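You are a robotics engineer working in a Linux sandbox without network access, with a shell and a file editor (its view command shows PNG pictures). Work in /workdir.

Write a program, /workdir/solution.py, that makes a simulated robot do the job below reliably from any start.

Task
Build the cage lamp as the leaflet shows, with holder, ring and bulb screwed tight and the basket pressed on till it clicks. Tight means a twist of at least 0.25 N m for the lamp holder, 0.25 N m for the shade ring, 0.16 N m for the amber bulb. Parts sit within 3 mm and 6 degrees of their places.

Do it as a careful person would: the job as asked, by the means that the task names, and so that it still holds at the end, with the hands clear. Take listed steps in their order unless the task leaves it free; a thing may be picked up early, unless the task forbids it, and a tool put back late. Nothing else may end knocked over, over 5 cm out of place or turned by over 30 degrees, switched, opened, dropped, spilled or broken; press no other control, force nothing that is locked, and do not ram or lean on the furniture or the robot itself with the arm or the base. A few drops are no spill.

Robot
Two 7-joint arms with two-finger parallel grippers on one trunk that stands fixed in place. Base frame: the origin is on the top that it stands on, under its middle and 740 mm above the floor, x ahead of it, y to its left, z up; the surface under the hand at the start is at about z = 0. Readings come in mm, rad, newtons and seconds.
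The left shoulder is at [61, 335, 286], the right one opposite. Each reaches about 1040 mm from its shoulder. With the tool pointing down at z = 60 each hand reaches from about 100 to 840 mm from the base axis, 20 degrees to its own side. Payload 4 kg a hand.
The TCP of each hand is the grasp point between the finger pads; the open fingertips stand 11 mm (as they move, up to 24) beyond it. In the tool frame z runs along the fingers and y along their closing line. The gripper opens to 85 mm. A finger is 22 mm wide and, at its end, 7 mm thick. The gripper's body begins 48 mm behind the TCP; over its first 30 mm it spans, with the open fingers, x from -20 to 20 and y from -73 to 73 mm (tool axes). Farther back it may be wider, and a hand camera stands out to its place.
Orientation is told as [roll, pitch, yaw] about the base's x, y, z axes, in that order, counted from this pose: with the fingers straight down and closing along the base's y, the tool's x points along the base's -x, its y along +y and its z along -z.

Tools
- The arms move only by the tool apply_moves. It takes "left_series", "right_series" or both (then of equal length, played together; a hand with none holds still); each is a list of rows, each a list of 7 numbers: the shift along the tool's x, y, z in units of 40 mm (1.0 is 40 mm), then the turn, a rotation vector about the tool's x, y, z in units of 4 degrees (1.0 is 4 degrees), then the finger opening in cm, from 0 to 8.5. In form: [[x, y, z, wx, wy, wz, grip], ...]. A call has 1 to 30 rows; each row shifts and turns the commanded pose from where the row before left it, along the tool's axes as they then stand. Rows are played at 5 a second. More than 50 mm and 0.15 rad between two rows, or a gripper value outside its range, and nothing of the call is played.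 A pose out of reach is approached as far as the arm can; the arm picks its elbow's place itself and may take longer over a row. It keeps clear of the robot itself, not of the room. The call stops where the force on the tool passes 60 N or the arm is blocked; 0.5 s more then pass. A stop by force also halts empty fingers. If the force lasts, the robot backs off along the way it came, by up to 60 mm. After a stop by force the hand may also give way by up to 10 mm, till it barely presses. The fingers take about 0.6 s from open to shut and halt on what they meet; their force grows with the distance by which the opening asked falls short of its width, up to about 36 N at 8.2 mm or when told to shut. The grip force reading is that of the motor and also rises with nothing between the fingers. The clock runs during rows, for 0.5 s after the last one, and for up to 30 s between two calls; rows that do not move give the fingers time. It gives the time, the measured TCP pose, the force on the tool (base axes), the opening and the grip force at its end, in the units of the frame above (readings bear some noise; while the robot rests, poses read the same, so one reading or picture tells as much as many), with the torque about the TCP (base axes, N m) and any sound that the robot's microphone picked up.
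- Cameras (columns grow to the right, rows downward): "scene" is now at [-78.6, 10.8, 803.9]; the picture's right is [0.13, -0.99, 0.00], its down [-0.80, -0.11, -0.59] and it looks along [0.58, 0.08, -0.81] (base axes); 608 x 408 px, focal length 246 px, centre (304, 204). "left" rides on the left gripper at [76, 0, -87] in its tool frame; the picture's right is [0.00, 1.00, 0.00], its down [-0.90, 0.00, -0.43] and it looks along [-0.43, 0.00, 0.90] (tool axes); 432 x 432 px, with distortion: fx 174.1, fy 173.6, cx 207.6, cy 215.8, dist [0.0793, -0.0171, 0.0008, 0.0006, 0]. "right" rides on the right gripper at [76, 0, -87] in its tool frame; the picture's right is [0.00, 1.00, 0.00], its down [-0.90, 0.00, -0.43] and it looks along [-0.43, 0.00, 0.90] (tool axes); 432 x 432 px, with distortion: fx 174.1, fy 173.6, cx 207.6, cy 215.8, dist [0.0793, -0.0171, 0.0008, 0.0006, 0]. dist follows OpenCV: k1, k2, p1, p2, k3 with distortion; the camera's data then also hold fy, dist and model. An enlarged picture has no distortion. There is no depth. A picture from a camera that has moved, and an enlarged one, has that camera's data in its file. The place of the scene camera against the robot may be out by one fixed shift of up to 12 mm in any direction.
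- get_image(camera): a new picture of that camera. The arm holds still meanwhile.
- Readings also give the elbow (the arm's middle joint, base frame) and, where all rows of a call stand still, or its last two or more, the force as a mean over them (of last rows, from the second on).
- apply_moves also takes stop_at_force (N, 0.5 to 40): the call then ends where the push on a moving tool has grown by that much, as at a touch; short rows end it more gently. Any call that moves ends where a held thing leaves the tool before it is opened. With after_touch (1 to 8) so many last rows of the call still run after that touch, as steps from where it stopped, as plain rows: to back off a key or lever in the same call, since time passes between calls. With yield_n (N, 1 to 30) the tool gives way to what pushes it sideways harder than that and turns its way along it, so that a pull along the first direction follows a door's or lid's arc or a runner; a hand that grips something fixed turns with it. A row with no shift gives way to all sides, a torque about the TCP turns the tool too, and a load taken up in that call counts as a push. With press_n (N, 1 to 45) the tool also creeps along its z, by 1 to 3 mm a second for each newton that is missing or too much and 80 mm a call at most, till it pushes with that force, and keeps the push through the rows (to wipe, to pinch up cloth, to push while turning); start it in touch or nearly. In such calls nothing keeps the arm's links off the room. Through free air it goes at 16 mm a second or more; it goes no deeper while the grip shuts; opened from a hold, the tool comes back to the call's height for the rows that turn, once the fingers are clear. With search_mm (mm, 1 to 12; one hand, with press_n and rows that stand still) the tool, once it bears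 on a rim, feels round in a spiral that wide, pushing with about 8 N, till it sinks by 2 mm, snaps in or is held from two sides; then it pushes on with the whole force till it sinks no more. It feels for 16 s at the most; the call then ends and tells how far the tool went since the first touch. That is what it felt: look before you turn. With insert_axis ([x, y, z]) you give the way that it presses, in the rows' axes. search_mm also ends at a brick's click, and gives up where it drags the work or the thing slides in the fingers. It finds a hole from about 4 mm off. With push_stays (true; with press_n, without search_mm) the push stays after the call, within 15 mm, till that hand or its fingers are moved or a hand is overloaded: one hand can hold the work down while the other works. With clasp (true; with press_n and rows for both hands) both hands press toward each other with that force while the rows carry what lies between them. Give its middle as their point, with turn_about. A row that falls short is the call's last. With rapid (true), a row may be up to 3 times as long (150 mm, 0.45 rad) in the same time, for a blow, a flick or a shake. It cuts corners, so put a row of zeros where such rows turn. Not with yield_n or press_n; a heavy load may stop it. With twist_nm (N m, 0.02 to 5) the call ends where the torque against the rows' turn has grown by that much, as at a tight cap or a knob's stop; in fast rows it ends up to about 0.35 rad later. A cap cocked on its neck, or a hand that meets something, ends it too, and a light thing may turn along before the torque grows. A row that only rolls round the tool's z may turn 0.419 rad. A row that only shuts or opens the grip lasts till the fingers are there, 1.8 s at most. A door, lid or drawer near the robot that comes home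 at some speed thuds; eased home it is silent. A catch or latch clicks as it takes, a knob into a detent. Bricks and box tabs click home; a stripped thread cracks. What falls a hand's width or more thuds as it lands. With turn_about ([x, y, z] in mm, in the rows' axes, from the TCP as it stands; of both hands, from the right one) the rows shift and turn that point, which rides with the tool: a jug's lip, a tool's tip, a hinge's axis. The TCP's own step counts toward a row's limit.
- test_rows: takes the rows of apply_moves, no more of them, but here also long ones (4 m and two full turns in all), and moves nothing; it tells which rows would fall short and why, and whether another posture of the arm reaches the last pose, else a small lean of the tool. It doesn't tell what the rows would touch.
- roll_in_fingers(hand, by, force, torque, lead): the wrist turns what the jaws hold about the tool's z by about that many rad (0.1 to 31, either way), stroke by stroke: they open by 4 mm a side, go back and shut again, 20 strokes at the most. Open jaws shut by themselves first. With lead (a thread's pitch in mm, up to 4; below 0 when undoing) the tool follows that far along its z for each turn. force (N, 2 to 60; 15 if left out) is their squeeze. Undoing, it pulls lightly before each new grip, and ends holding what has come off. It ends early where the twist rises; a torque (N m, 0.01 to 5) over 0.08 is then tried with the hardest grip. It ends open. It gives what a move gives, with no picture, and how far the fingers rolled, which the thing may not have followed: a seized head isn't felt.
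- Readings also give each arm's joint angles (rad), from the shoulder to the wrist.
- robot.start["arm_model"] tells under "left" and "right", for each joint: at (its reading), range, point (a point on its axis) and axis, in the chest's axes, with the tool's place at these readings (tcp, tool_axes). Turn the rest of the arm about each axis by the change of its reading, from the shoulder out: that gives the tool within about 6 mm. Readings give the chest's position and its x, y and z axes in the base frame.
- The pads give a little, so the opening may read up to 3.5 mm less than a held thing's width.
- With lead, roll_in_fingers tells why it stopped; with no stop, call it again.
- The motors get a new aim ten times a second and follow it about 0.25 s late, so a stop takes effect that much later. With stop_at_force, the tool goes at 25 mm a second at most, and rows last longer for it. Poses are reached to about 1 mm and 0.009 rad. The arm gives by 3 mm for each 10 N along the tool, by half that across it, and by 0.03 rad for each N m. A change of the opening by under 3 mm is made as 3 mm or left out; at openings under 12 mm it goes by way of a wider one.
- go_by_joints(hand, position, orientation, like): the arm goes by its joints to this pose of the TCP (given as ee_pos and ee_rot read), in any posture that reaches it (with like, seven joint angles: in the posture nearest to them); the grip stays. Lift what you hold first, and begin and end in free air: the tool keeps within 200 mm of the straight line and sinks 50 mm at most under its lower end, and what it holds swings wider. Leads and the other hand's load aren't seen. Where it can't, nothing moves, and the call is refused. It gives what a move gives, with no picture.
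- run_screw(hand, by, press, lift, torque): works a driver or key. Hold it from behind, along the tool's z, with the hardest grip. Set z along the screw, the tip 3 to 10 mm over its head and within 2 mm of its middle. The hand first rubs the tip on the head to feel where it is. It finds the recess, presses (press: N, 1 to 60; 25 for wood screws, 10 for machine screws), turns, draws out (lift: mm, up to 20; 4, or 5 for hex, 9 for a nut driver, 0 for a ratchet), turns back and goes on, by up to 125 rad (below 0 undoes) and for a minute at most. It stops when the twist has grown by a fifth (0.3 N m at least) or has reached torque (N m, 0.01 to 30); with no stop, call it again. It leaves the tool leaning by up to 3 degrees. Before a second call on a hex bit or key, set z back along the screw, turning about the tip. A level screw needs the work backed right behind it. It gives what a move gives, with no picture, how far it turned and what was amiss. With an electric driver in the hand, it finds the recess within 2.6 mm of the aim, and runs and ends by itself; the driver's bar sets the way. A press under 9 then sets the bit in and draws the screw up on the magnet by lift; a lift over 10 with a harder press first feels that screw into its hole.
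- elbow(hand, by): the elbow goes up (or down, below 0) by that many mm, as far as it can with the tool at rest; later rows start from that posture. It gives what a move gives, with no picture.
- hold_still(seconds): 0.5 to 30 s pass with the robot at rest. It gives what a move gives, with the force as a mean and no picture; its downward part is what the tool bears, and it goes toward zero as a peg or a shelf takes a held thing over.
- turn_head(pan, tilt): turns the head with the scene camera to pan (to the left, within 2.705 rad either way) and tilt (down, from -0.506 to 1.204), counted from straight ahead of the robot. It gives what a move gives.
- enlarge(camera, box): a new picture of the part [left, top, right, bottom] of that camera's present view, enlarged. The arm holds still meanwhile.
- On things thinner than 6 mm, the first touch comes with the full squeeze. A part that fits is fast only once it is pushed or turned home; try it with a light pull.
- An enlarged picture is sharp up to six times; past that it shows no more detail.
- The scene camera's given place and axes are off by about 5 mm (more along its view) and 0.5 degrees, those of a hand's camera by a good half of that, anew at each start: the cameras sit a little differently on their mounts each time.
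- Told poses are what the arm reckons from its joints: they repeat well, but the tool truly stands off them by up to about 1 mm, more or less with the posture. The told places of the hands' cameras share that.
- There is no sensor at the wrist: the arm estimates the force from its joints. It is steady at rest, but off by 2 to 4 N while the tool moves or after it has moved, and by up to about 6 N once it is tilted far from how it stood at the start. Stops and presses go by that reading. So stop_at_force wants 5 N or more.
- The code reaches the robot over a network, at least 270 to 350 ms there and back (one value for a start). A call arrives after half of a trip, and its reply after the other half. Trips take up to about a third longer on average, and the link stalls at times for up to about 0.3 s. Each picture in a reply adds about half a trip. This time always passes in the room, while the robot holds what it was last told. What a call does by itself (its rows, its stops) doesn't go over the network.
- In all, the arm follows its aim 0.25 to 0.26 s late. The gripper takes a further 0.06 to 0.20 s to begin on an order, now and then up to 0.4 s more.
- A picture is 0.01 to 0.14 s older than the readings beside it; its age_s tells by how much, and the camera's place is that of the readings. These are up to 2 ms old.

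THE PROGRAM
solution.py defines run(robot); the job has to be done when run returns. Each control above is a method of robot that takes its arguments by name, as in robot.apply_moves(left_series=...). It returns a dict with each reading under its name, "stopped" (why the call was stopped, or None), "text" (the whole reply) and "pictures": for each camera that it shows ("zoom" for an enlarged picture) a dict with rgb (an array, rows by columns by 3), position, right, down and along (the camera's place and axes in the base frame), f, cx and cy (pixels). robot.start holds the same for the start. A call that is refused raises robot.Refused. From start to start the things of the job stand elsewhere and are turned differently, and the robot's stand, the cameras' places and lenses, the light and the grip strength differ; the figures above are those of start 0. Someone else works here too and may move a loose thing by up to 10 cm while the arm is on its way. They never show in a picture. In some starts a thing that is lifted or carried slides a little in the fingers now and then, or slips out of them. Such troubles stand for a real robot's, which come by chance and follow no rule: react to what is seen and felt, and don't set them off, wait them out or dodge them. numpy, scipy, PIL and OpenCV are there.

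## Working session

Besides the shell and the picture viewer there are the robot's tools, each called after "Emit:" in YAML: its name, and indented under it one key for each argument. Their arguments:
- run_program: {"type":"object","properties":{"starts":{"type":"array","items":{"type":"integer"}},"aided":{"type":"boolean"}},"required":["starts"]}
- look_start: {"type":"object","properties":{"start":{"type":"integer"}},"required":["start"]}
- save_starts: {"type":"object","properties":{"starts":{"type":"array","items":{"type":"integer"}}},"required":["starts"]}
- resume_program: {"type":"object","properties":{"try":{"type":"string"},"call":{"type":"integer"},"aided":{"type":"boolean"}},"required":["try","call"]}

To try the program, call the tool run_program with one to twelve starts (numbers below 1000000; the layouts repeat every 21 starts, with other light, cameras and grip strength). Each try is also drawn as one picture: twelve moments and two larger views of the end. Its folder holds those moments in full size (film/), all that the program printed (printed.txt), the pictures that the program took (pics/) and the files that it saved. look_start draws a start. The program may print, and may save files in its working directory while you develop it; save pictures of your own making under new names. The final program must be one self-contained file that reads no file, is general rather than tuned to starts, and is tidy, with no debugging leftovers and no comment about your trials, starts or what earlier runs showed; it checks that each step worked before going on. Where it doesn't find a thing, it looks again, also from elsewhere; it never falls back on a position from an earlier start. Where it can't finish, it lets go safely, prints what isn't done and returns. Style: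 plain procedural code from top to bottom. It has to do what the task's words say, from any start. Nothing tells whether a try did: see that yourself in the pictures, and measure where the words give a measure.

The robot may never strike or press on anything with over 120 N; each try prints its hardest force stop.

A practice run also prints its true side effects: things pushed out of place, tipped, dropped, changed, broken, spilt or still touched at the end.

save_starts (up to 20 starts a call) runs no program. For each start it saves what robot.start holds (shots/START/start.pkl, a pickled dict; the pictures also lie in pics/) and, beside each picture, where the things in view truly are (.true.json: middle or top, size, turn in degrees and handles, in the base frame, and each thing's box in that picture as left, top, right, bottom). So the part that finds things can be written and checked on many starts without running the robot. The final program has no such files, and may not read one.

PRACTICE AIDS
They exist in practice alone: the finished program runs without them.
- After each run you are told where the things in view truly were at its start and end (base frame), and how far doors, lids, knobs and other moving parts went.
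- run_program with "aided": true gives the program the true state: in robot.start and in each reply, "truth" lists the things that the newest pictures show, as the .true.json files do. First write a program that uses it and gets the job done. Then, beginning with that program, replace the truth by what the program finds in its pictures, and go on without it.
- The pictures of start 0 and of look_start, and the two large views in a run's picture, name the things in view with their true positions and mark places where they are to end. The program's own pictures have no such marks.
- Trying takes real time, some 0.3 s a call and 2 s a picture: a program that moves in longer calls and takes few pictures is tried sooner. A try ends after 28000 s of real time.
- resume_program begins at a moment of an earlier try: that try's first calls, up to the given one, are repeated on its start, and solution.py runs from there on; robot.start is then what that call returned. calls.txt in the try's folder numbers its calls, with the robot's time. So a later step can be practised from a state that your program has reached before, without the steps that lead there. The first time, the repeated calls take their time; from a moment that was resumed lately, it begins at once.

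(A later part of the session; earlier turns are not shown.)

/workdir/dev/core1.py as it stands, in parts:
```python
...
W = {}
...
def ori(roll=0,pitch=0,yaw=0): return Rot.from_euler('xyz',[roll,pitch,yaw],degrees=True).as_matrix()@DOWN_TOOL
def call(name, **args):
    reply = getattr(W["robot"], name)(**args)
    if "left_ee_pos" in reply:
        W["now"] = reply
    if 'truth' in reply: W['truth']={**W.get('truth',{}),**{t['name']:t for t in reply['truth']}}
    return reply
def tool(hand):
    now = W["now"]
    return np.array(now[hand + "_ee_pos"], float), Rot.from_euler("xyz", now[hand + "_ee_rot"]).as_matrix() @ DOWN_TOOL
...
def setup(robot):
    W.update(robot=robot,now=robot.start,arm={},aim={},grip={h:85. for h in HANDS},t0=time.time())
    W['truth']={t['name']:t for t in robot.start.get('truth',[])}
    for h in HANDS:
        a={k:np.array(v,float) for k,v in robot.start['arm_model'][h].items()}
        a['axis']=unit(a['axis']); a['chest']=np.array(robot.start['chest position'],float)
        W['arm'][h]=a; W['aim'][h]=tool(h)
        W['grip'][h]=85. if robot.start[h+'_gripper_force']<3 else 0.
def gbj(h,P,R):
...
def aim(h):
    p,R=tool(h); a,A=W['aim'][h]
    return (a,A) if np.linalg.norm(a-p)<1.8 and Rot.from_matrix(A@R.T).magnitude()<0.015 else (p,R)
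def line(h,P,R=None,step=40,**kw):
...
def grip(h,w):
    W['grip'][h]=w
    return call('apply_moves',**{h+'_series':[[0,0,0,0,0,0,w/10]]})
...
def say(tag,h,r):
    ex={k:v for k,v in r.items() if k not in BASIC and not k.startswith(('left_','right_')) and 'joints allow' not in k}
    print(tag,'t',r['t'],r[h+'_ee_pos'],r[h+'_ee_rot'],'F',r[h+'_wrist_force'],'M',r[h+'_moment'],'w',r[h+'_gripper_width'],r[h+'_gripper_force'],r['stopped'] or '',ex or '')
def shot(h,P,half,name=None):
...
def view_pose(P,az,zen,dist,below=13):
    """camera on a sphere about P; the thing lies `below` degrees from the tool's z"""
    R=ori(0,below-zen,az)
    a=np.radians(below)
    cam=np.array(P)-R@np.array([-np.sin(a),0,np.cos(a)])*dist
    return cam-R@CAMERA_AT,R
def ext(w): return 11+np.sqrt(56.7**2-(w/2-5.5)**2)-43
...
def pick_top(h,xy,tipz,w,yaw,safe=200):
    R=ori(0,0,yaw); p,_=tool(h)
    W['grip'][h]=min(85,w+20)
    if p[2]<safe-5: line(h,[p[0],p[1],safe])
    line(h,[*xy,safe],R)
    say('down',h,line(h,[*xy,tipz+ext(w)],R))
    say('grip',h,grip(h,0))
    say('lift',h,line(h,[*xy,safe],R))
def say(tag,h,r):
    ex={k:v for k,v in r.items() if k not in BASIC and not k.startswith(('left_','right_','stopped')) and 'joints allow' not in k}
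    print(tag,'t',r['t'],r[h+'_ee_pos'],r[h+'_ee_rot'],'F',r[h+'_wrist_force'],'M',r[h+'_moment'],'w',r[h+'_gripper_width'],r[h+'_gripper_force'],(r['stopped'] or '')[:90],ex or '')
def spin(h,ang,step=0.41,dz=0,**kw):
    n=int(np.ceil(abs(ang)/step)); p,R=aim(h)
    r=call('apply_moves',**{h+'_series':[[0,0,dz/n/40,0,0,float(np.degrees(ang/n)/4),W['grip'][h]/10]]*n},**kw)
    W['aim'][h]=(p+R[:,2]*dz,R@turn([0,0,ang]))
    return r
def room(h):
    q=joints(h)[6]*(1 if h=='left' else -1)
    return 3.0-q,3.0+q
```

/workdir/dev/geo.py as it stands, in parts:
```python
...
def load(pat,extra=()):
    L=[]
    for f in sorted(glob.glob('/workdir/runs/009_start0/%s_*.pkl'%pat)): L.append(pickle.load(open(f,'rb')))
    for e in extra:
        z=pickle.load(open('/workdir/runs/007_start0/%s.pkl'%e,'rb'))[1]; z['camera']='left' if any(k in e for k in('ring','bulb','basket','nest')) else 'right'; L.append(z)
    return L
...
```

Emit:
run_program:
  starts: [1,7,12,16,19,20]
  aided: true

```text
start 1: the program ran to its end; ended at 13 s after 10 calls; force stops 0; side effects: none; picture: runs/012_start1/film.png
truly, at the start (base frame, mm): lamp base middle [538.0, 14.0, 45.0], turned -20.0 degrees; brass stem middle [515.0, -123.0, 27.0], turned -49.0 degrees; holder cup middle [601.0, -215.0, 21.0], turned 105.0 degrees; cage crown middle [440.0, -265.0, 30.0], turned -163.0 degrees; lamp holder middle [575.0, -391.0, 27.0], turned 159.0 degrees; shade ring middle [569.0, 209.0, 16.0], turned -103.0 degrees; amber bulb middle [596.0, 344.0, 29.0], turned -165.0 degrees; cage basket middle [431.0, 319.0, 61.0], turned 89.0 degrees; lamp stem board middle [510.0, -230.0, 11.0], turned 90.0 degrees; cage lamp leaflet middle [190.0, 3.0, 133.0], turned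 91.0 degrees; lamp bulb board middle [486.0, 318.0, 14.0], turned 89.0 degrees
truly, at the end (base frame, mm): lamp base middle [538.0, 14.0, 45.0], turned -20.0 degrees; brass stem middle [515.0, -123.0, 27.0], turned -49.0 degrees; holder cup middle [601.0, -215.0, 21.0], turned 105.0 degrees; cage crown middle [440.0, -265.0, 30.0], turned -163.0 degrees; lamp holder middle [575.0, -391.0, 27.0], turned 159.0 degrees; shade ring middle [569.0, 209.0, 16.0], turned -103.0 degrees; amber bulb middle [596.0, 344.0, 29.0], turned -165.0 degrees; cage basket middle [431.0, 319.0, 61.0], turned 89.0 degrees
{'position': array([-7.820e+01, -1.000e-01,  8.036e+02]), 'right': array([-8.e-04, -1.e+00,  0.e+00]), 'down': array([-8.130e-01,  7.000e-04, -5.823e-01]), 'along': array([ 5.823e-01, -5.000e-04, -8.130e-01]), 'f': 229.7, 'cx': 304.0, 'cy': 204.0, 'age_s': 0.072} [-0.869, 0.148, 0.012, 1.463, 0.0, 1.529, 2.803] [-1.7, 0.3, -1.117, 1.44, 0.271, 1.562, 2.693]
real 12.727540254592896 963.76060962677

start 7: the program ran to its end; ended at 14 s after 10 calls; force stops 0; side effects: none; picture: runs/012_start7/film.png
truly, at the start (base frame, mm): lamp base middle [472.0, 48.0, 45.0], turned -57.0 degrees; brass stem middle [507.0, -262.0, 10.0], turned 44.0 degrees; holder cup middle [405.0, -259.0, 21.0], turned 42.0 degrees; cage crown middle [320.0, -127.0, 30.0], turned 36.0 degrees; lamp holder middle [356.0, -335.0, 38.0], turned 155.0 degrees; shade ring middle [709.0, 26.0, 13.0], turned -76.0 degrees; amber bulb middle [850.0, 212.0, 32.0], turned 155.0 degrees; cage basket middle [665.0, 202.0, 61.0], turned 127.0 degrees; cage lamp leaflet middle [280.0, 208.0, 133.0], turned 45.0 degrees; lamp stem board middle [320.0, -181.0, 11.0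], turned 42.0 degrees; lamp bulb board middle [718.0, 214.0, 14.0], turned 37.0 degrees
truly, at the end (base frame, mm): lamp base middle [472.0, 48.0, 45.0], turned -57.0 degrees; brass stem middle [507.0, -262.0, 10.0], turned 44.0 degrees; holder cup middle [405.0, -259.0, 21.0], turned 42.0 degrees; cage crown middle [320.0, -127.0, 30.0], turned 36.0 degrees; lamp holder middle [356.0, -335.0, 38.0], turned 155.0 degrees; shade ring middle [709.0, 26.0, 13.0], turned -76.0 degrees; amber bulb middle [850.0, 212.0, 32.0], turned 155.0 degrees; cage basket middle [665.0, 202.0, 61.0], turned 127.0 degrees
{'position': array([-7.820e+01, -1.000e-01,  8.036e+02]), 'right': array([-0.0012, -1.    ,  0.    ]), 'down': array([-0.8129,  0.001 , -0.5824]), 'along': array([ 5.824e-01, -7.000e-04, -8.129e-01]), 'f': 271.8, 'cx': 304.0, 'cy': 204.0, 'age_s': 0.114} [-0.885, 0.147, -0.007, 1.466, 0.0, 1.525, 2.801] [-1.232, 0.171, -0.424, 1.454, 0.068, 1.532, 2.906]
real 14.219071388244629 967.0256974697113

start 12: the program ran to its end; ended at 15 s after 10 calls; force stops 0; side effects: none; picture: runs/012_start12/film.png
truly, at the start (base frame, mm): lamp base middle [538.0, 1.0, 45.0], turned 43.0 degrees; brass stem middle [489.0, -152.0, 27.0], turned -85.0 degrees; holder cup middle [428.0, -244.0, 21.0], turned 45.0 degrees; cage crown middle [301.0, -131.0, 30.0], turned 45.0 degrees; lamp holder middle [352.0, -281.0, 38.0], turned -59.0 degrees; shade ring middle [730.0, 34.0, 16.0], turned 35.0 degrees; amber bulb middle [918.0, 147.0, 22.0], turned -144.0 degrees; cage basket middle [734.0, 312.0, 61.0], turned 171.0 degrees; cage lamp leaflet middle [259.0, 204.0, 133.0], turned 52.0 degrees; lamp stem board middle [339.0, -170.0, 11.0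], turned 45.0 degrees; lamp bulb board middle [715.0, 211.0, 14.0], turned 40.0 degrees
truly, at the end (base frame, mm): lamp base middle [538.0, 1.0, 45.0], turned 43.0 degrees; brass stem middle [489.0, -152.0, 27.0], turned -85.0 degrees; holder cup middle [428.0, -244.0, 21.0], turned 45.0 degrees; cage crown middle [301.0, -131.0, 30.0], turned 45.0 degrees; lamp holder middle [352.0, -281.0, 38.0], turned -59.0 degrees; shade ring middle [730.0, 34.0, 16.0], turned 35.0 degrees; amber bulb middle [918.0, 147.0, 22.0], turned -144.0 degrees; cage basket middle [734.0, 312.0, 61.0], turned 171.0 degrees
{'position': array([-78.3,   0. , 803.6]), 'right': array([ 2.e-04, -1.e+00,  0.e+00]), 'down': array([-8.132e-01, -1.000e-04, -5.819e-01]), 'along': array([ 5.819e-01,  1.000e-04, -8.132e-01]), 'f': 261.2, 'cx': 304.0, 'cy': 204.0, 'age_s': 0.022} [-0.845, 0.148, 0.04, 1.461, -0.005, 1.534, 2.806] [1.319, -0.74, 1.258, 1.484, 0.728, 1.847, 2.173]
real 14.247445583343506 988.3447775840759

start 16: the program ran to its end; ended at 14 s after 10 calls; force stops 0; side effects: none; picture: runs/012_start16/film.png
truly, at the start (base frame, mm): lamp base middle [491.0, -9.0, 45.0], turned 34.0 degrees; brass stem middle [701.0, -27.0, 27.0], turned 31.0 degrees; holder cup middle [731.0, -122.0, 21.0], turned -150.0 degrees; cage crown middle [651.0, -237.0, 30.0], turned 141.0 degrees; lamp holder middle [921.0, -156.0, 27.0], turned 58.0 degrees; shade ring middle [466.0, 186.0, 16.0], turned 130.0 degrees; amber bulb middle [435.0, 267.0, 32.0], turned -71.0 degrees; cage basket middle [239.0, 263.0, 61.0], turned -37.0 degrees; cage lamp leaflet middle [279.0, -225.0, 133.0], turned 129.0 degrees; lamp bulb board middle [325.0, 185.0, 14.0],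 turned 131.0 degrees; lamp stem board middle [686.0, -194.0, 11.0], turned 141.0 degrees
truly, at the end (base frame, mm): lamp base middle [491.0, -9.0, 45.0], turned 34.0 degrees; brass stem middle [701.0, -27.0, 27.0], turned 31.0 degrees; holder cup middle [731.0, -122.0, 21.0], turned -150.0 degrees; cage crown middle [651.0, -237.0, 30.0], turned 141.0 degrees; lamp holder middle [921.0, -156.0, 27.0], turned 58.0 degrees; shade ring middle [466.0, 186.0, 16.0], turned 130.0 degrees; amber bulb middle [435.0, 267.0, 32.0], turned -71.0 degrees; cage basket middle [239.0, 263.0, 61.0], turned -37.0 degrees; pipe bender lever middle [118.0, -839.0, 379.0], turned to -0.0 degrees (shut 0.0, open 80.0)
truly, parts that move: pipe bender lever turns from 0 (shut) to 80 (open) degrees: -0 at the start, -0 to -0 on the way, -0 at the end
{'position': array([-7.820e+01,  1.000e-01,  8.036e+02]), 'right': array([ 9.e-04, -1.e+00,  0.e+00]), 'down': array([-8.125e-01, -7.000e-04, -5.829e-01]), 'along': array([ 5.829e-01,  5.000e-04, -8.125e-01]), 'f': 278.0, 'cx': 304.0, 'cy': 204.0, 'age_s': 0.018} [-0.731, 0.147, 0.183, 1.466, -0.026, 1.532, 2.836] [-1.581, 0.251, -0.925, 1.438, 0.201, 1.552, 2.766]
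real 14.755833625793457 968.0298264026642

start 19: the program ran to its end; ended at 14 s after 10 calls; force stops 0; side effects: none; picture: runs/012_start19/film.png
truly, at the start (base frame, mm): lamp base middle [529.0, -73.0, 45.0], turned 69.0 degrees; brass stem middle [654.0, -269.0, 27.0], turned 141.0 degrees; holder cup middle [649.0, -334.0, 21.0], turned 86.0 degrees; cage crown middle [453.0, -455.0, 30.0], turned -171.0 degrees; lamp holder middle [639.0, -198.0, 27.0], turned 140.0 degrees; shade ring middle [677.0, 140.0, 13.0], turned -111.0 degrees; amber bulb middle [614.0, 300.0, 32.0], turned -133.0 degrees; cage basket middle [437.0, 293.0, 61.0], turned -1.0 degrees; lamp stem board middle [498.0, -357.0, 11.0], turned 88.0 degrees; lamp bulb board middle [511.0, 202.0, 14.0], turned 85.0 degrees; cage lamp leaflet middle [189.0, 1.0, 133.0], turned 89.0 degrees
truly, at the end (base frame, mm): lamp base middle [529.0, -73.0, 45.0], turned 69.0 degrees; brass stem middle [654.0, -269.0, 27.0], turned 141.0 degrees; holder cup middle [649.0, -334.0, 21.0], turned 86.0 degrees; cage crown middle [453.0, -455.0, 30.0], turned -171.0 degrees; lamp holder middle [639.0, -198.0, 27.0], turned 140.0 degrees; shade ring middle [677.0, 140.0, 13.0], turned -111.0 degrees; amber bulb middle [614.0, 300.0, 32.0], turned -133.0 degrees; cage basket middle [437.0, 293.0, 61.0], turned -1.0 degrees
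{'position': array([-78.3,   0. , 803.5]), 'right': array([ 6.e-04, -1.e+00,  0.e+00]), 'down': array([-8.136e-01, -5.000e-04, -5.814e-01]), 'along': array([ 5.814e-01,  4.000e-04, -8.136e-01]), 'f': 304.8, 'cx': 304.0, 'cy': 204.0, 'age_s': 0.02} [-0.574, 0.148, 0.377, 1.473, -0.058, 1.532, 2.871] [-1.731, 0.342, -1.213, 1.436, 0.323, 1.583, 2.639]
real 14.928268671035767 966.9877324104309

start 20: the program ran to its end; ended at 15 s after 10 calls; force stops 0; side effects: none; picture: runs/012_start20/film.png
truly, at the start (base frame, mm): lamp base middle [398.0, 32.0, 45.0], turned 135.0 degrees; brass stem middle [378.0, -87.0, 19.0], turned 145.0 degrees; holder cup middle [357.0, -244.0, 21.0], turned 45.0 degrees; cage crown middle [188.0, -158.0, 30.0], turned -133.0 degrees; lamp holder middle [212.0, -380.0, 26.0], turned -43.0 degrees; shade ring middle [503.0, 167.0, 16.0], turned -71.0 degrees; amber bulb middle [619.0, 2.0, 23.0], turned -35.0 degrees; cage basket middle [658.0, 293.0, 61.0], turned 58.0 degrees; lamp bulb board middle [634.0, 189.0, 14.0], turned 43.0 degrees; cage lamp leaflet middle [292.0, 283.0, 133.0], turned 50.0 degrees; lamp stem board middle [269.0, -170.0, 11.0], turned 45.0 degrees
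truly, at the end (base frame, mm): lamp base middle [398.0, 32.0, 45.0], turned 135.0 degrees; brass stem middle [378.0, -87.0, 19.0], turned 145.0 degrees; holder cup middle [357.0, -244.0, 21.0], turned 45.0 degrees; cage crown middle [188.0, -158.0, 30.0], turned -133.0 degrees; lamp holder middle [212.0, -380.0, 26.0], turned -43.0 degrees; shade ring middle [503.0, 167.0, 16.0], turned -71.0 degrees; amber bulb middle [619.0, 2.0, 23.0], turned -35.0 degrees; cage basket middle [658.0, 293.0, 61.0], turned 58.0 degrees
{'position': array([-7.820e+01,  1.000e-01,  8.034e+02]), 'right': array([ 8.e-04, -1.e+00,  0.e+00]), 'down': array([-8.135e-01, -6.000e-04, -5.816e-01]), 'along': array([ 5.816e-01,  5.000e-04, -8.135e-01]), 'f': 292.3, 'cx': 304.0, 'cy': 204.0, 'age_s': 0.039} [-0.838, 0.148, 0.051, 1.463, -0.007, 1.532, 2.812] [-1.799, 0.527, -1.552, 1.433, 0.534, 1.681, 2.409]
real 14.433345079421997 990.5568823814392
```

```bash
cd /workdir; ls runs | tail -6; tail -qn1 runs/01[2-7]*/printed.txt; python3 - <<'E'
import pickle,glob,cv2,numpy as np
ims=[]
for s in (20,12):
    L=pickle.load(open(glob.glob(f'runs/01[2-9]_start{s}/survey.pkl')[0],'rb'))
    ims+=[cv2.resize(p['rgb'][:,:,::-1],(608,408)) for p in L]+[np.zeros((408,608,3),np.uint8)]
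cv2.imwrite('/tmp/m.png',np.vstack([np.hstack(ims[i:i+3]) for i in range(0,12,3)]))
E
```

```text
012_start1
012_start12
012_start16
012_start19
012_start20
012_start7
real 12.727540254592896 963.76060962677
real 14.247445583343506 988.3447775840759
real 14.755833625793457 968.0298264026642
real 14.928268671035767 966.9877324104309
real 14.433345079421997 990.5568823814392
real 14.219071388244629 967.0256974697113
```

View /tmp/m.png

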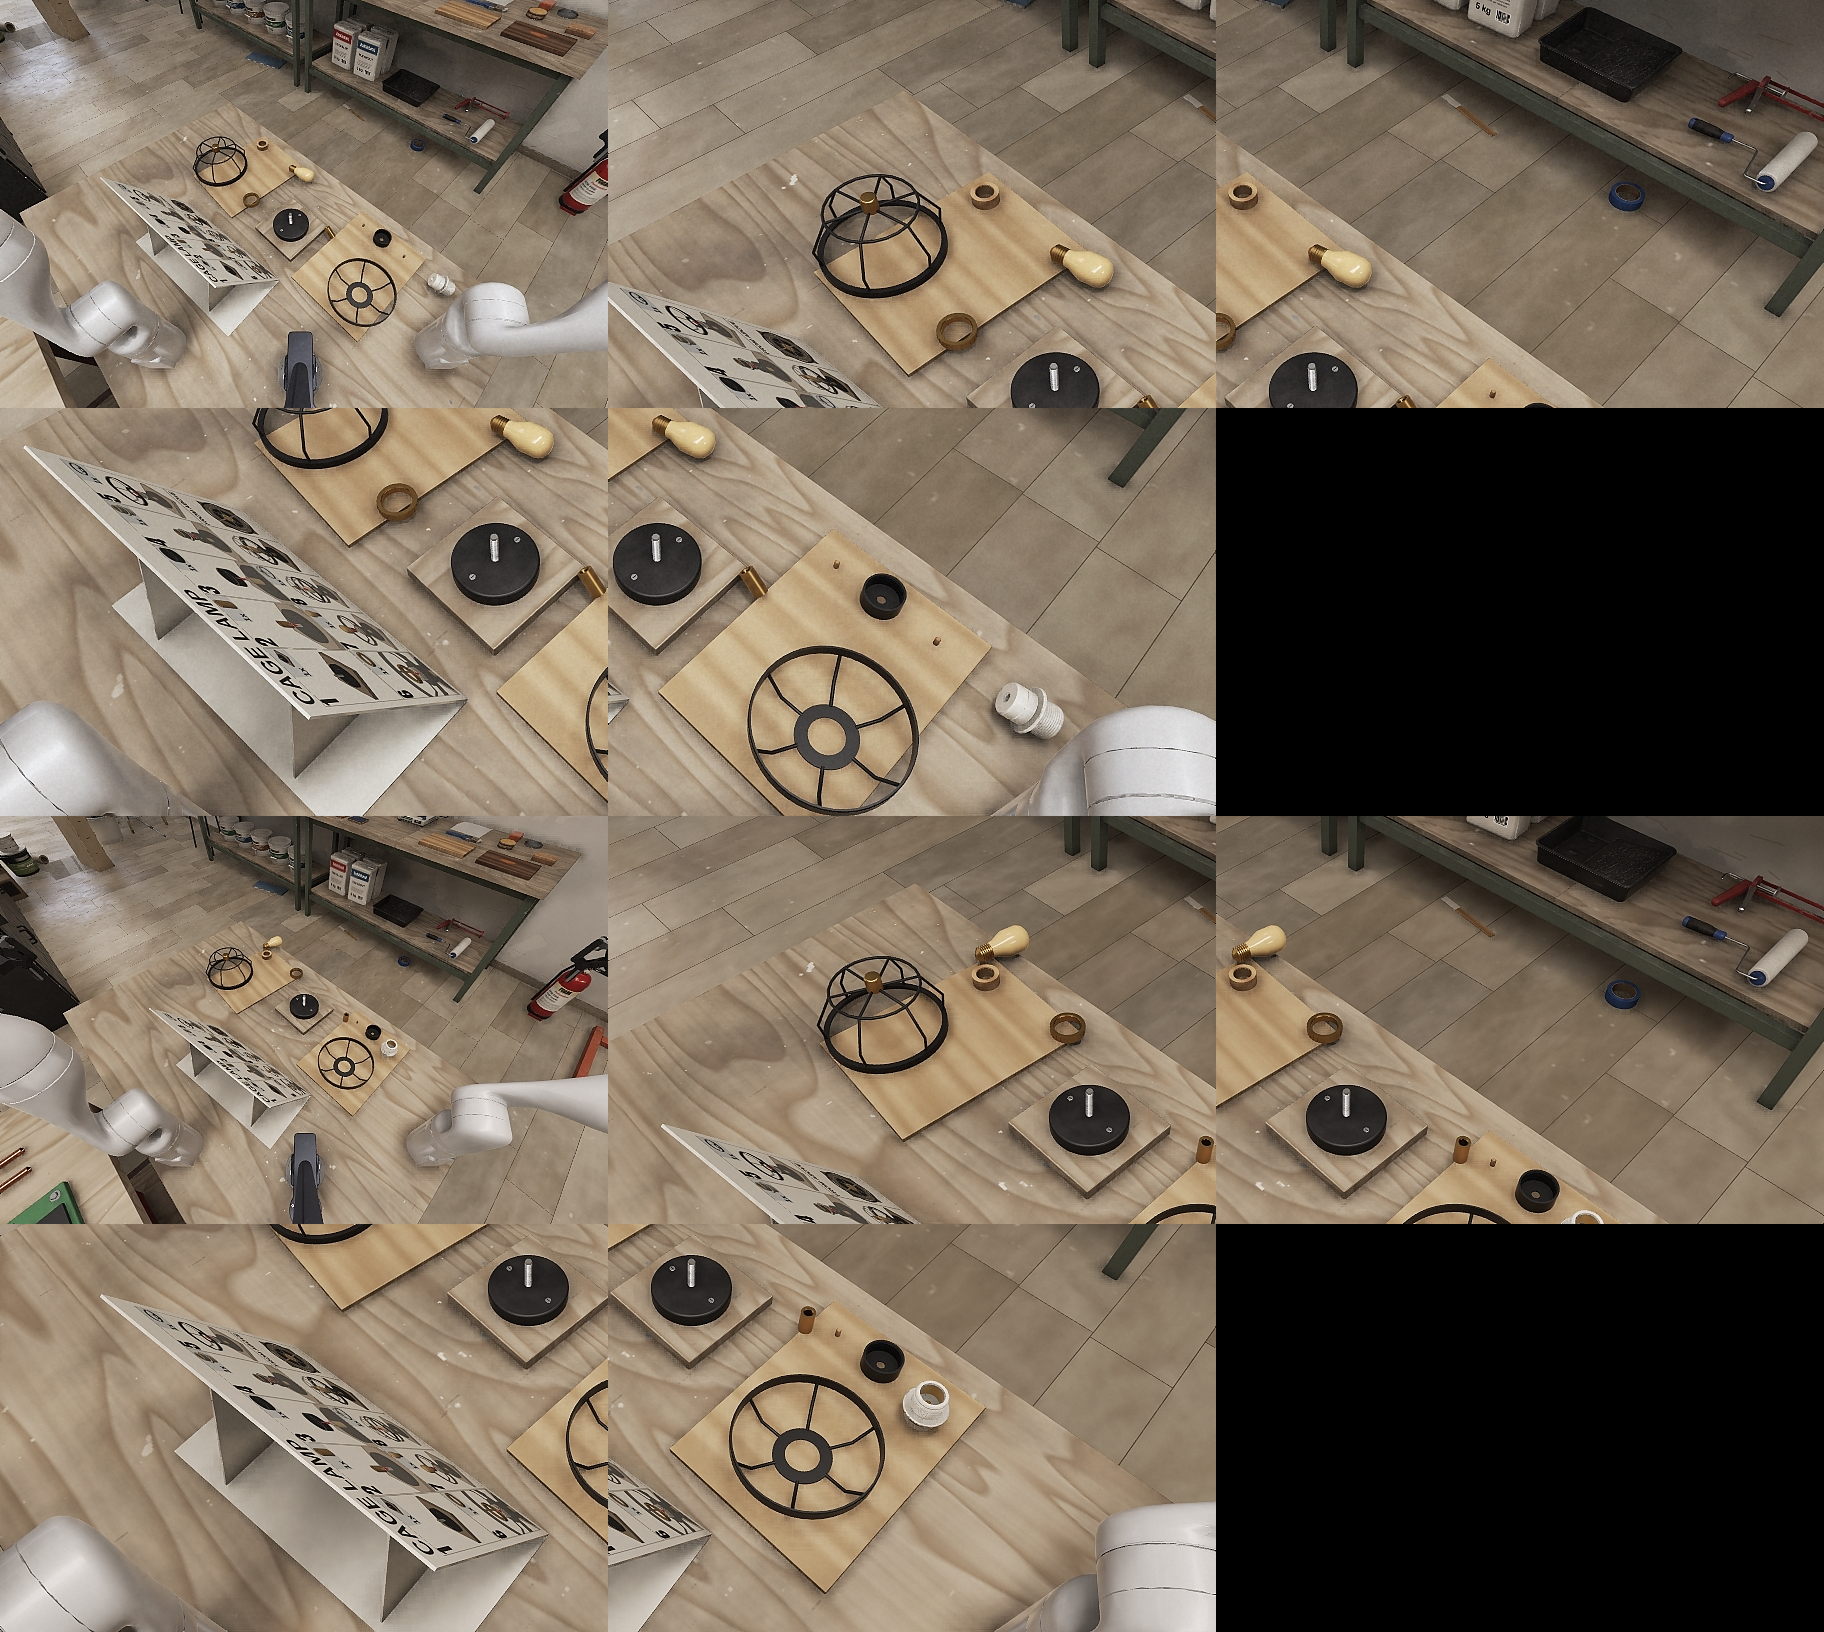

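```bash
cd /workdir && cat > dev/e1.py <<'E'
import os
V=int(os.getcwd().split('start')[-1])//21
def C(n): 
    return np.array([t for k,t in W['truth'].items() if k.endswith(n)][0]['centre'],float)
def peek(h,name,z=110,half=70):
    o='left' if h=='right' else 'right'
    shot(o,[460,22,z],half,name)
def st(*names):
    print('   TRUE',[(n,)+tuple((t['centre'],t['yaw'],t['tilt']) for k,t in W['truth'].items() if k.endswith(n)) for n in names])
def screw(h,name,w,pitch,zf,turns,B,zl):
    done=0; k=0; press=(12,20,8)[V]
    while k<20:
        k+=1
        a=room(h)[0]
        if a>1:
            free=done+a<turns*6.28
            r=spin(h,a,step=0.41 if V!=2 else 0.25,press_n=press,**({} if free and V else dict(twist_nm=0.15)))
            say('fwd%d'%k,h,r); done+=a
            if r['stopped']: break
        z=tool(h)[0][2]
        grip(h,w+11); peek(h,name+'%d'%k,zl); st(name,'base','crown')
        p,R=aim(h); B=C('base')[:2]
        R=ori(0,0,np.degrees(W['now'][h+'_ee_rot'][2])); line(h,[*B,C(name)[2]+zf],R)
        spin(h,-room(h)[1]); say('grip',h,grip(h,0))
    peek(h,name+'S',zl); st(name,'base','crown')
    if room(h)[0]<1.5:
        grip(h,w+11); spin(h,-2); grip(h,0)
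    if V==1:
        say('rif',h,call('roll_in_fingers',hand=h,by=1.5,force=30,torque=0.35 if name!='bulb' else .24,lead=pitch)); print(W['now']['stopped'])
    else:
        for tw in ((0.2,0.3,0.4) if name!='bulb' else (0.15,0.22,0.3)):
            W['aim'][h]=tool(h)
            r=spin(h,0.6,step=0.04,press_n=20,twist_nm=tw); say('tight%.2f'%tw,h,r); peek(h,name+'T',zl); st(name,'base','crown')
            say('  mean',h,call('hold_still',seconds=1))
            if room(h)[0]<.7: break
    grip(h,w+20); peek(h,name+'E',zl); st(name,'base','crown')
def run(robot):
    setup(robot); h='right'; B=np.array([459.7,22.4])
    p,R=view_pose([*B,120],-90,72,380,15)
    line('left',[450,300,300]); gbj('left',p,R)
    pick_top(h,(647.2,-128.6),26,20,0,160); off=26+ext(20)-9
    line(h,[*B,160]); line(h,[*B,94+off]); say('ins',h,line(h,[*B,37+off],stop_at_force=8)); grip(h,40); line(h,[*B,160])
    pick_top(h,(629.8,-211.8),13,52,0,160); off=13+ext(52)-9
    line(h,[*B,160]); line(h,[*B,94+off]); say('ins',h,line(h,[*B,72+off],stop_at_force=8)); grip(h,72); line(h,[*B,180])
    pick_top(h,(644.3,-328),42,40,0,190); off=42+ext(40)-9
    line(h,[*B,190]); line(h,[*B,102+off]); say('ins',h,line(h,[*B,72+off],stop_at_force=8))
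    screw(h,'holder',40,1,off-29,4.2,B,110)
    p,_=tool(h); line(h,[p[0],p[1],220]); B=C('base')[:2]
    a=np.radians(84-30+180); e=np.array([np.cos(a),np.sin(a)])*87.5
    gbj(h,[461+e[0],-259+e[1],220],ori(0,0,-36))
    pick_top(h,np.array([461.2,-258.9])+e,36,3,-36,230); off=36+ext(3)-9
    shot(h,[461,-259,230-off+20],110,'crownheld')
    line(h,[*(B+e),230]); line(h,[*(B+e),145+off]); peek(h,'crown0',140,110); st('crown','base')
    say('ins',h,line(h,[*(B+e),100+off],stop_at_force=8)); peek(h,'crown1',140,110); st('crown','base')
    grip(h,25); line(h,[*(B+e),260]); peek(h,'crown2',140,110); st('crown','base')
E
cat dev/core1.py dev/e1.py > solution.py
```

```text
(no output)
```

Emit:
run_program:
  starts: [0,21,42]
  aided: true

```text
start 0: the program ran to its end; ended at 175 s after 75 calls; force stops 0; side effects: none; picture: runs/013_start0/film.png
truly, at the start (base frame, mm): lamp base middle [460.0, 22.0, 45.0], turned -64.0 degrees; brass stem middle [647.0, -128.0, 27.0], turned 69.0 degrees; holder cup middle [630.0, -211.0, 21.0], turned 99.0 degrees; cage crown middle [461.0, -259.0, 30.0], turned 84.0 degrees; lamp holder middle [644.0, -328.0, 38.0], turned 93.0 degrees; shade ring middle [635.0, 251.0, 16.0], turned 116.0 degrees; amber bulb middle [622.0, 317.0, 32.0], turned -95.0 degrees; cage basket middle [450.0, 303.0, 61.0], turned -32.0 degrees; cage lamp leaflet middle [188.0, 27.0, 133.0], turned 93.0 degrees; lamp stem board middle [498.0, -242.0, 11.0], turned 93.0 degrees; lamp bulb board middle [512.0, 330.0, 14.0], turned 89.0 degrees
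truly, at the end (base frame, mm): lamp base middle [460.0, 22.0, 45.0], turned -64.0 degrees; brass stem middle [459.0, 23.0, 60.0], turned 69.0 degrees; holder cup middle [459.0, 23.0, 90.0], turned 99.0 degrees; cage crown middle [467.0, -53.0, 65.0], turned 78.0 degrees; lamp holder middle [460.0, 22.0, 114.0], turned -150.0 degrees; shade ring middle [635.0, 251.0, 16.0], turned 116.0 degrees; amber bulb middle [622.0, 317.0, 32.0], turned -95.0 degrees; cage basket middle [450.0, 303.0, 61.0], turned -32.0 degrees; lamp bulb board middle [512.0, 330.0, 14.0], turned 89.0 degrees; lamp stem board middle [498.0, -242.0, 11.0], turned 93.0 degrees; cage lamp leaflet middle [188.0, 27.0, 133.0], turned 93.0 degrees

fwd4 t 128.0 [459.6, 22.1, 138.3] [0.0, 0.0, -1.841] F [-1.5, 0.0, -0.1] M [0.17, -0.21, -0.11] w 38.9 35.0 stopped in row 7 (right hand): the torque grew by the amount asked; the commanded pose is  
   TRUE [('holder', ([460.0, 22.0, 115.0], -48.0, 0)), ('base', ([460.0, 22.0, 45.0], -64.0, 0)), ('crown', ([461.0, -259.0, 30.0], 84.0, 0))]
tight0.20 t 134.6 [459.5, 22.3, 138.2] [0.0, 0.002, -2.436] F [-3.8, -5.7, 20.6] M [0.1, 0.34, -0.06] w 38.9 35.1  
   TRUE [('holder', ([460.0, 22.0, 114.0], -82.0, 0)), ('base', ([460.0, 22.0, 45.0], -64.0, 0)), ('crown', ([461.0, -259.0, 30.0], 84.0, 0))]
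  mean t 136.8 [459.5, 22.3, 138.2] [0.0, 0.002, -2.435] F [-3.9, -5.7, 20.6] M [0.11, 0.32, -0.04] w 38.9 34.9  
tight0.30 t 141.4 [459.4, 22.6, 138.0] [0.0, 0.004, -3.039] F [-5.0, -6.3, 19.2] M [0.05, 0.38, 0.09] w 38.9 34.6  
   TRUE [('holder', ([460.0, 22.0, 114.0], -117.0, 0)), ('base', ([460.0, 22.0, 45.0], -64.0, 0)), ('crown', ([461.0, -259.0, 30.0], 84.0, 0))]
  mean t 143.6 [459.4, 22.6, 138.0] [0.0, 0.004, -3.039] F [-4.9, -6.2, 19.1] M [0.08, 0.36, 0.08] w 38.9 35.1  
tight0.40 t 147.4 [459.5, 22.9, 137.9] [0.0, 0.004, 2.65] F [-4.3, -4.5, 19.4] M [0.06, 0.39, -0.09] w 38.9 35.5  
   TRUE [('holder', ([460.0, 22.0, 114.0], -151.0, 0)), ('base', ([460.0, 22.0, 45.0], -64.0, 0)), ('crown', ([461.0, -259.0, 30.0], 84.0, 0))]
  mean t 149.6 [459.5, 22.9, 137.9] [0.0, 0.003, 2.646] F [-4.1, -4.4, 18.7] M [0.01, 0.42, -0.11] w 38.9 35.1  
   TRUE [('holder', ([460.0, 22.0, 114.0], -151.0, 0)), ('base', ([460.0, 22.0, 45.0], -64.0, 0)), ('crown', ([461.0, -259.0, 30.0], 84.0, 0))]
down t 163.5 [408.9, -330.6, 60.4] [-0.002, 0.002, -0.629] F [0.0, -2.8, -1.0] M [0.51, 0.11, 0.13] w 22.8 0.1  
grip t 164.9 [408.9, -330.4, 60.6] [0.0, 0.0, -0.629] F [-0.1, -3.0, -1.0] M [0.5, 0.11, 0.13] w 3.7 31.9  
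lift t 166.7 [409.9, -329.4, 230.3] [-0.003, 0.002, -0.629] F [1.7, -0.2, -3.3] M [-0.02, 0.37, -0.08] w 3.7 32.0  
   TRUE [('crown', ([459.0, -54.0, 197.0], 84.0, 1)), ('base', ([460.0, 22.0, 45.0], -64.0, 0))]
ins t 171.8 [407.6, -122.5, 222.7] [0.005, 0.0, -0.618] F [-0.3, -1.5, -1.7] M [0.24, -0.02, 0.12] w 3.7 32.4  {'right hand out of reach, approached as far as the arm can': 'row 1 (row 1: joint 6, 7 at its end (1 is at the shoulder); short by 31.0 mm and 0.0 rad)'}
   TRUE [('crown', ([458.0, -52.0, 192.0], 85.0, 0)), ('base', ([460.0, 22.0, 45.0], -64.0, 0))]
   TRUE [('crown', ([467.0, -53.0, 65.0], 78.0, 49)), ('base', ([460.0, 22.0, 45.0], -64.0, 0))]

start 21: the program ran to its end; ended at 183 s after 79 calls; force stops 0; side effects: none; picture: runs/013_start21/film.png
truly, at the start (base frame, mm): lamp base middle [460.0, 22.0, 45.0], turned -64.0 degrees; brass stem middle [647.0, -128.0, 27.0], turned 69.0 degrees; holder cup middle [630.0, -211.0, 21.0], turned 99.0 degrees; cage crown middle [461.0, -259.0, 30.0], turned 84.0 degrees; lamp holder middle [644.0, -328.0, 38.0], turned 93.0 degrees; shade ring middle [635.0, 251.0, 16.0], turned 116.0 degrees; amber bulb middle [622.0, 317.0, 32.0], turned -95.0 degrees; cage basket middle [450.0, 303.0, 61.0], turned -32.0 degrees; lamp stem board middle [498.0, -242.0, 11.0], turned 93.0 degrees; lamp bulb board middle [512.0, 330.0, 14.0], turned 89.0 degrees; cage lamp leaflet middle [188.0, 27.0, 133.0], turned 93.0 degrees
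truly, at the end (base frame, mm): lamp base middle [463.0, 18.0, 45.0], turned -56.0 degrees; brass stem middle [644.0, -134.0, 27.0], turned 77.0 degrees; holder cup middle [462.0, 18.0, 54.0], turned 112.0 degrees; cage crown middle [392.0, -65.0, 42.0], turned -60.0 degrees; lamp holder middle [463.0, 19.0, 107.0], turned -11.0 degrees; shade ring middle [635.0, 251.0, 16.0], turned 116.0 degrees; amber bulb middle [622.0, 317.0, 32.0], turned -95.0 degrees; cage basket middle [450.0, 303.0, 61.0], turned -32.0 degrees; lamp bulb board middle [512.0, 330.0, 14.0], turned 89.0 degrees; cage lamp leaflet middle [188.0, 27.0, 133.0], turned 93.0 degrees; lamp stem board middle [498.0, -242.0, 11.0], turned 93.0 degrees
, -0.02, 0.06] w 38.9 28.0  
   TRUE [('holder', ([460.0, 22.0, 114.0], -177.0, 0)), ('base', ([460.0, 22.0, 45.0], -64.0, 0)), ('crown', ([461.0, -259.0, 30.0], 84.0, 0))]
grip t 119.6 [462.8, 18.3, 135.7] [-0.003, -0.005, 0.651] F [-0.6, -0.1, 9.0] M [0.6, -0.2, -0.04] w 51.4 28.5  
fwd4 t 128.4 [463.6, 15.7, 135.2] [0.007, 0.014, 1.614] F [-3.5, -3.7, 20.9] M [-0.23, 0.42, 0.26] w 51.4 27.6  
   TRUE [('holder', ([466.0, 15.0, 115.0], -175.0, 0)), ('base', ([466.0, 15.0, 45.0], -57.0, 0)), ('crown', ([461.0, -259.0, 30.0], 84.0, 0))]
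grip t 135.8 [460.9, 23.2, 138.9] [-0.007, -0.005, 2.066] F [0.4, 2.1, 3.2] M [-0.09, -0.13, 0.01] w 38.9 28.5  
fwd5 t 138.3 [470.0, 22.8, 139.0] [-0.006, -0.026, 0.948] F [9.9, -1.4, 17.0] M [-0.16, -0.22, 0.15] w 38.9 28.7  
   TRUE [('holder', ([466.0, 15.0, 115.0], 123.0, 0)), ('base', ([466.0, 15.0, 45.0], -57.0, 0)), ('crown', ([461.0, -259.0, 30.0], 84.0, 0))]
grip t 149.1 [457.0, 12.6, 129.1] [-0.007, 0.017, 0.475] F [0.5, -3.5, 4.7] M [0.04, -0.31, -0.11] w 51.4 24.7  
fwd6 t 150.6 [456.0, 15.0, 128.3] [-0.016, 0.016, 0.183] F [-1.0, 1.3, 1.2] M [0.08, -0.17, 0.04] w 51.1 24.4 stopped in row 2 (right hand): the torque grew by the amount asked; the commanded pose is  
   TRUE [('holder', ([458.0, 13.0, 110.0], 80.0, 17)), ('base', ([463.0, 19.0, 45.0], -56.0, 0)), ('crown', ([461.0, -259.0, 30.0], 84.0, 0))]
rif t 158.5 [457.2, 25.0, 128.9] [-0.012, -0.009, -1.316] F [-2.3, 0.3, 0.9] M [0.16, -0.44, 0.01] w 64.4 0.0  {'fingers rolled': 1.501, 'strokes': 2}
None
   TRUE [('holder', ([457.0, 23.0, 111.0], -5.0, 16)), ('base', ([463.0, 18.0, 45.0], -56.0, 0)), ('crown', ([461.0, -259.0, 30.0], 84.0, 0))]
down t 170.4 [409.6, -329.4, 60.7] [0.0, -0.002, -0.63] F [-1.7, -1.6, 1.9] M [0.5, -0.37, 0.01] w 23.3 0.1  
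grip t 171.6 [409.4, -329.7, 60.9] [0.0, -0.003, -0.629] F [-2.3, -1.4, 1.7] M [0.45, -0.45, 0.04] w 3.7 25.1  
lift t 173.4 [409.1, -330.3, 230.3] [-0.002, -0.002, -0.63] F [-3.0, -0.5, -1.5] M [0.25, -0.38, -0.02] w 3.7 25.0  
   TRUE [('crown', ([464.0, 17.0, 165.0], 84.0, 1)), ('base', ([463.0, 18.0, 45.0], -56.0, 0))]
ins t 179.4 [411.5, -52.7, 188.8] [0.009, 0.002, -0.627] F [-0.4, -0.5, 2.4] M [0.1, 0.02, 0.09] w 3.7 25.0 stopped in row 1 (right hand): the force on the tool changed by as much as was asked; the  
   TRUE [('crown', ([463.0, 18.0, 160.0], 84.0, 2)), ('base', ([463.0, 18.0, 45.0], -56.0, 0))]
   TRUE [('crown', ([392.0, -65.0, 42.0], -60.0, 24)), ('base', ([463.0, 18.0, 45.0], -56.0, 0))]

start 42: the program ran to its end; ended at 212 s after 87 calls; force stops 0; side effects: none; picture: runs/013_start42/film.png
truly, at the start (base frame, mm): lamp base middle [460.0, 22.0, 45.0], turned -64.0 degrees; brass stem middle [647.0, -128.0, 27.0], turned 69.0 degrees; holder cup middle [630.0, -211.0, 21.0], turned 99.0 degrees; cage crown middle [461.0, -259.0, 30.0], turned 84.0 degrees; lamp holder middle [644.0, -328.0, 38.0], turned 93.0 degrees; shade ring middle [635.0, 251.0, 16.0], turned 116.0 degrees; amber bulb middle [622.0, 317.0, 32.0], turned -95.0 degrees; cage basket middle [450.0, 303.0, 61.0], turned -32.0 degrees; lamp stem board middle [498.0, -242.0, 11.0], turned 93.0 degrees; cage lamp leaflet middle [188.0, 27.0, 133.0], turned 93.0 degrees; lamp bulb board middle [512.0, 330.0, 14.0], turned 89.0 degrees
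truly, at the end (base frame, mm): lamp base middle [460.0, 25.0, 45.0], turned -65.0 degrees; brass stem middle [460.0, 25.0, 60.0], turned 69.0 degrees; holder cup middle [459.0, 24.0, 90.0], turned 99.0 degrees; cage crown middle [460.0, 25.0, 134.0], turned 84.0 degrees; lamp holder middle [460.0, 25.0, 112.0], turned 171.0 degrees; shade ring middle [635.0, 251.0, 16.0], turned 116.0 degrees; amber bulb middle [622.0, 317.0, 32.0], turned -95.0 degrees; cage basket middle [450.0, 303.0, 61.0], turned -32.0 degrees; lamp bulb board middle [512.0, 330.0, 14.0], turned 89.0 degrees; cage lamp leaflet middle [188.0, 27.0, 133.0], turned 93.0 degrees; lamp stem board middle [498.0, -242.0, 11.0], turned 93.0 degrees
0.006, 0.606] F [-1.1, 0.8, 9.1] M [-0.37, 0.05, -0.06] w 38.7 35.6  
fwd6 t 161.7 [460.3, 24.2, 136.4] [0.002, 0.0, -0.232] F [-0.9, -0.8, 0.5] M [0.63, -0.2, 0.09] w 38.7 35.9 stopped in row 4 (right hand): the torque grew by the amount asked; the commanded pose is  
   TRUE [('holder', ([460.0, 25.0, 112.0], -86.0, 0)), ('base', ([460.0, 25.0, 45.0], -65.0, 0)), ('crown', ([461.0, -259.0, 30.0], 84.0, 0))]
tight0.20 t 166.0 [460.0, 24.0, 136.4] [0.0, -0.002, -0.836] F [-3.9, -6.0, 20.6] M [-0.27, 0.5, 0.0] w 38.7 35.7  
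   TRUE [('holder', ([460.0, 24.0, 112.0], -120.0, 0)), ('base', ([460.0, 24.0, 45.0], -65.0, 0)), ('crown', ([461.0, -259.0, 30.0], 84.0, 0))]
  mean t 168.2 [460.1, 24.0, 136.4] [0.0, -0.004, -0.836] F [-5.6, -6.3, 18.7] M [0.16, -0.12, 0.08] w 38.7 35.6  
tight0.30 t 173.7 [459.8, 23.9, 136.3] [0.0, -0.002, -1.433] F [-7.1, -7.6, 18.2] M [0.17, -0.03, 0.04] w 38.7 35.9  
   TRUE [('holder', ([460.0, 24.0, 112.0], -155.0, 0)), ('base', ([460.0, 24.0, 45.0], -65.0, 0)), ('crown', ([461.0, -259.0, 30.0], 84.0, 0))]
  mean t 176.0 [459.8, 24.0, 136.3] [0.0, -0.002, -1.433] F [-6.0, -6.7, 17.2] M [0.13, 0.31, -0.03] w 38.7 35.4  
tight0.40 t 179.8 [459.5, 24.1, 136.2] [0.0, 0.0, -2.033] F [-5.2, -5.4, 17.5] M [-0.5, 0.15, 0.18] w 38.7 35.5  
   TRUE [('holder', ([460.0, 25.0, 112.0], 171.0, 0)), ('base', ([460.0, 25.0, 45.0], -65.0, 0)), ('crown', ([461.0, -259.0, 30.0], 84.0, 0))]
  mean t 182.0 [459.5, 24.1, 136.2] [0.0, 0.0, -2.033] F [-8.4, -5.3, 20.9] M [-0.26, 0.08, 0.24] w 38.7 35.3  
   TRUE [('holder', ([460.0, 25.0, 112.0], 171.0, 0)), ('base', ([460.0, 25.0, 45.0], -65.0, 0)), ('crown', ([461.0, -259.0, 30.0], 84.0, 0))]
down t 197.2 [409.2, -329.7, 60.0] [0.002, 0.003, -0.632] F [-0.6, -1.2, 0.0] M [0.04, -0.01, 0.06] w 22.9 0.1  
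grip t 198.5 [409.2, -329.8, 60.2] [0.002, 0.002, -0.632] F [-0.8, -1.1, 0.0] M [0.04, -0.01, 0.1] w 3.6 32.1  
lift t 200.5 [409.4, -329.5, 229.6] [0.0, 0.002, -0.632] F [0.4, -1.1, -1.7] M [0.19, 0.36, -0.07] w 3.6 31.9  
   TRUE [('crown', ([460.0, 24.0, 166.0], 84.0, 1)), ('base', ([460.0, 25.0, 45.0], -65.0, 0))]
ins t 207.5 [408.1, -45.1, 163.4] [0.009, 0.0, -0.63] F [-1.2, 0.4, -0.2] M [0.03, 0.04, 0.04] w 3.6 31.7 stopped in row 2 (right hand): the force on the tool changed by as much as was asked; the  
   TRUE [('crown', ([460.0, 26.0, 135.0], 84.0, 1)), ('base', ([460.0, 25.0, 45.0], -65.0, 0))]
   TRUE [('crown', ([460.0, 25.0, 134.0], 84.0, 0)), ('base', ([460.0, 25.0, 45.0], -65.0, 0))]
```

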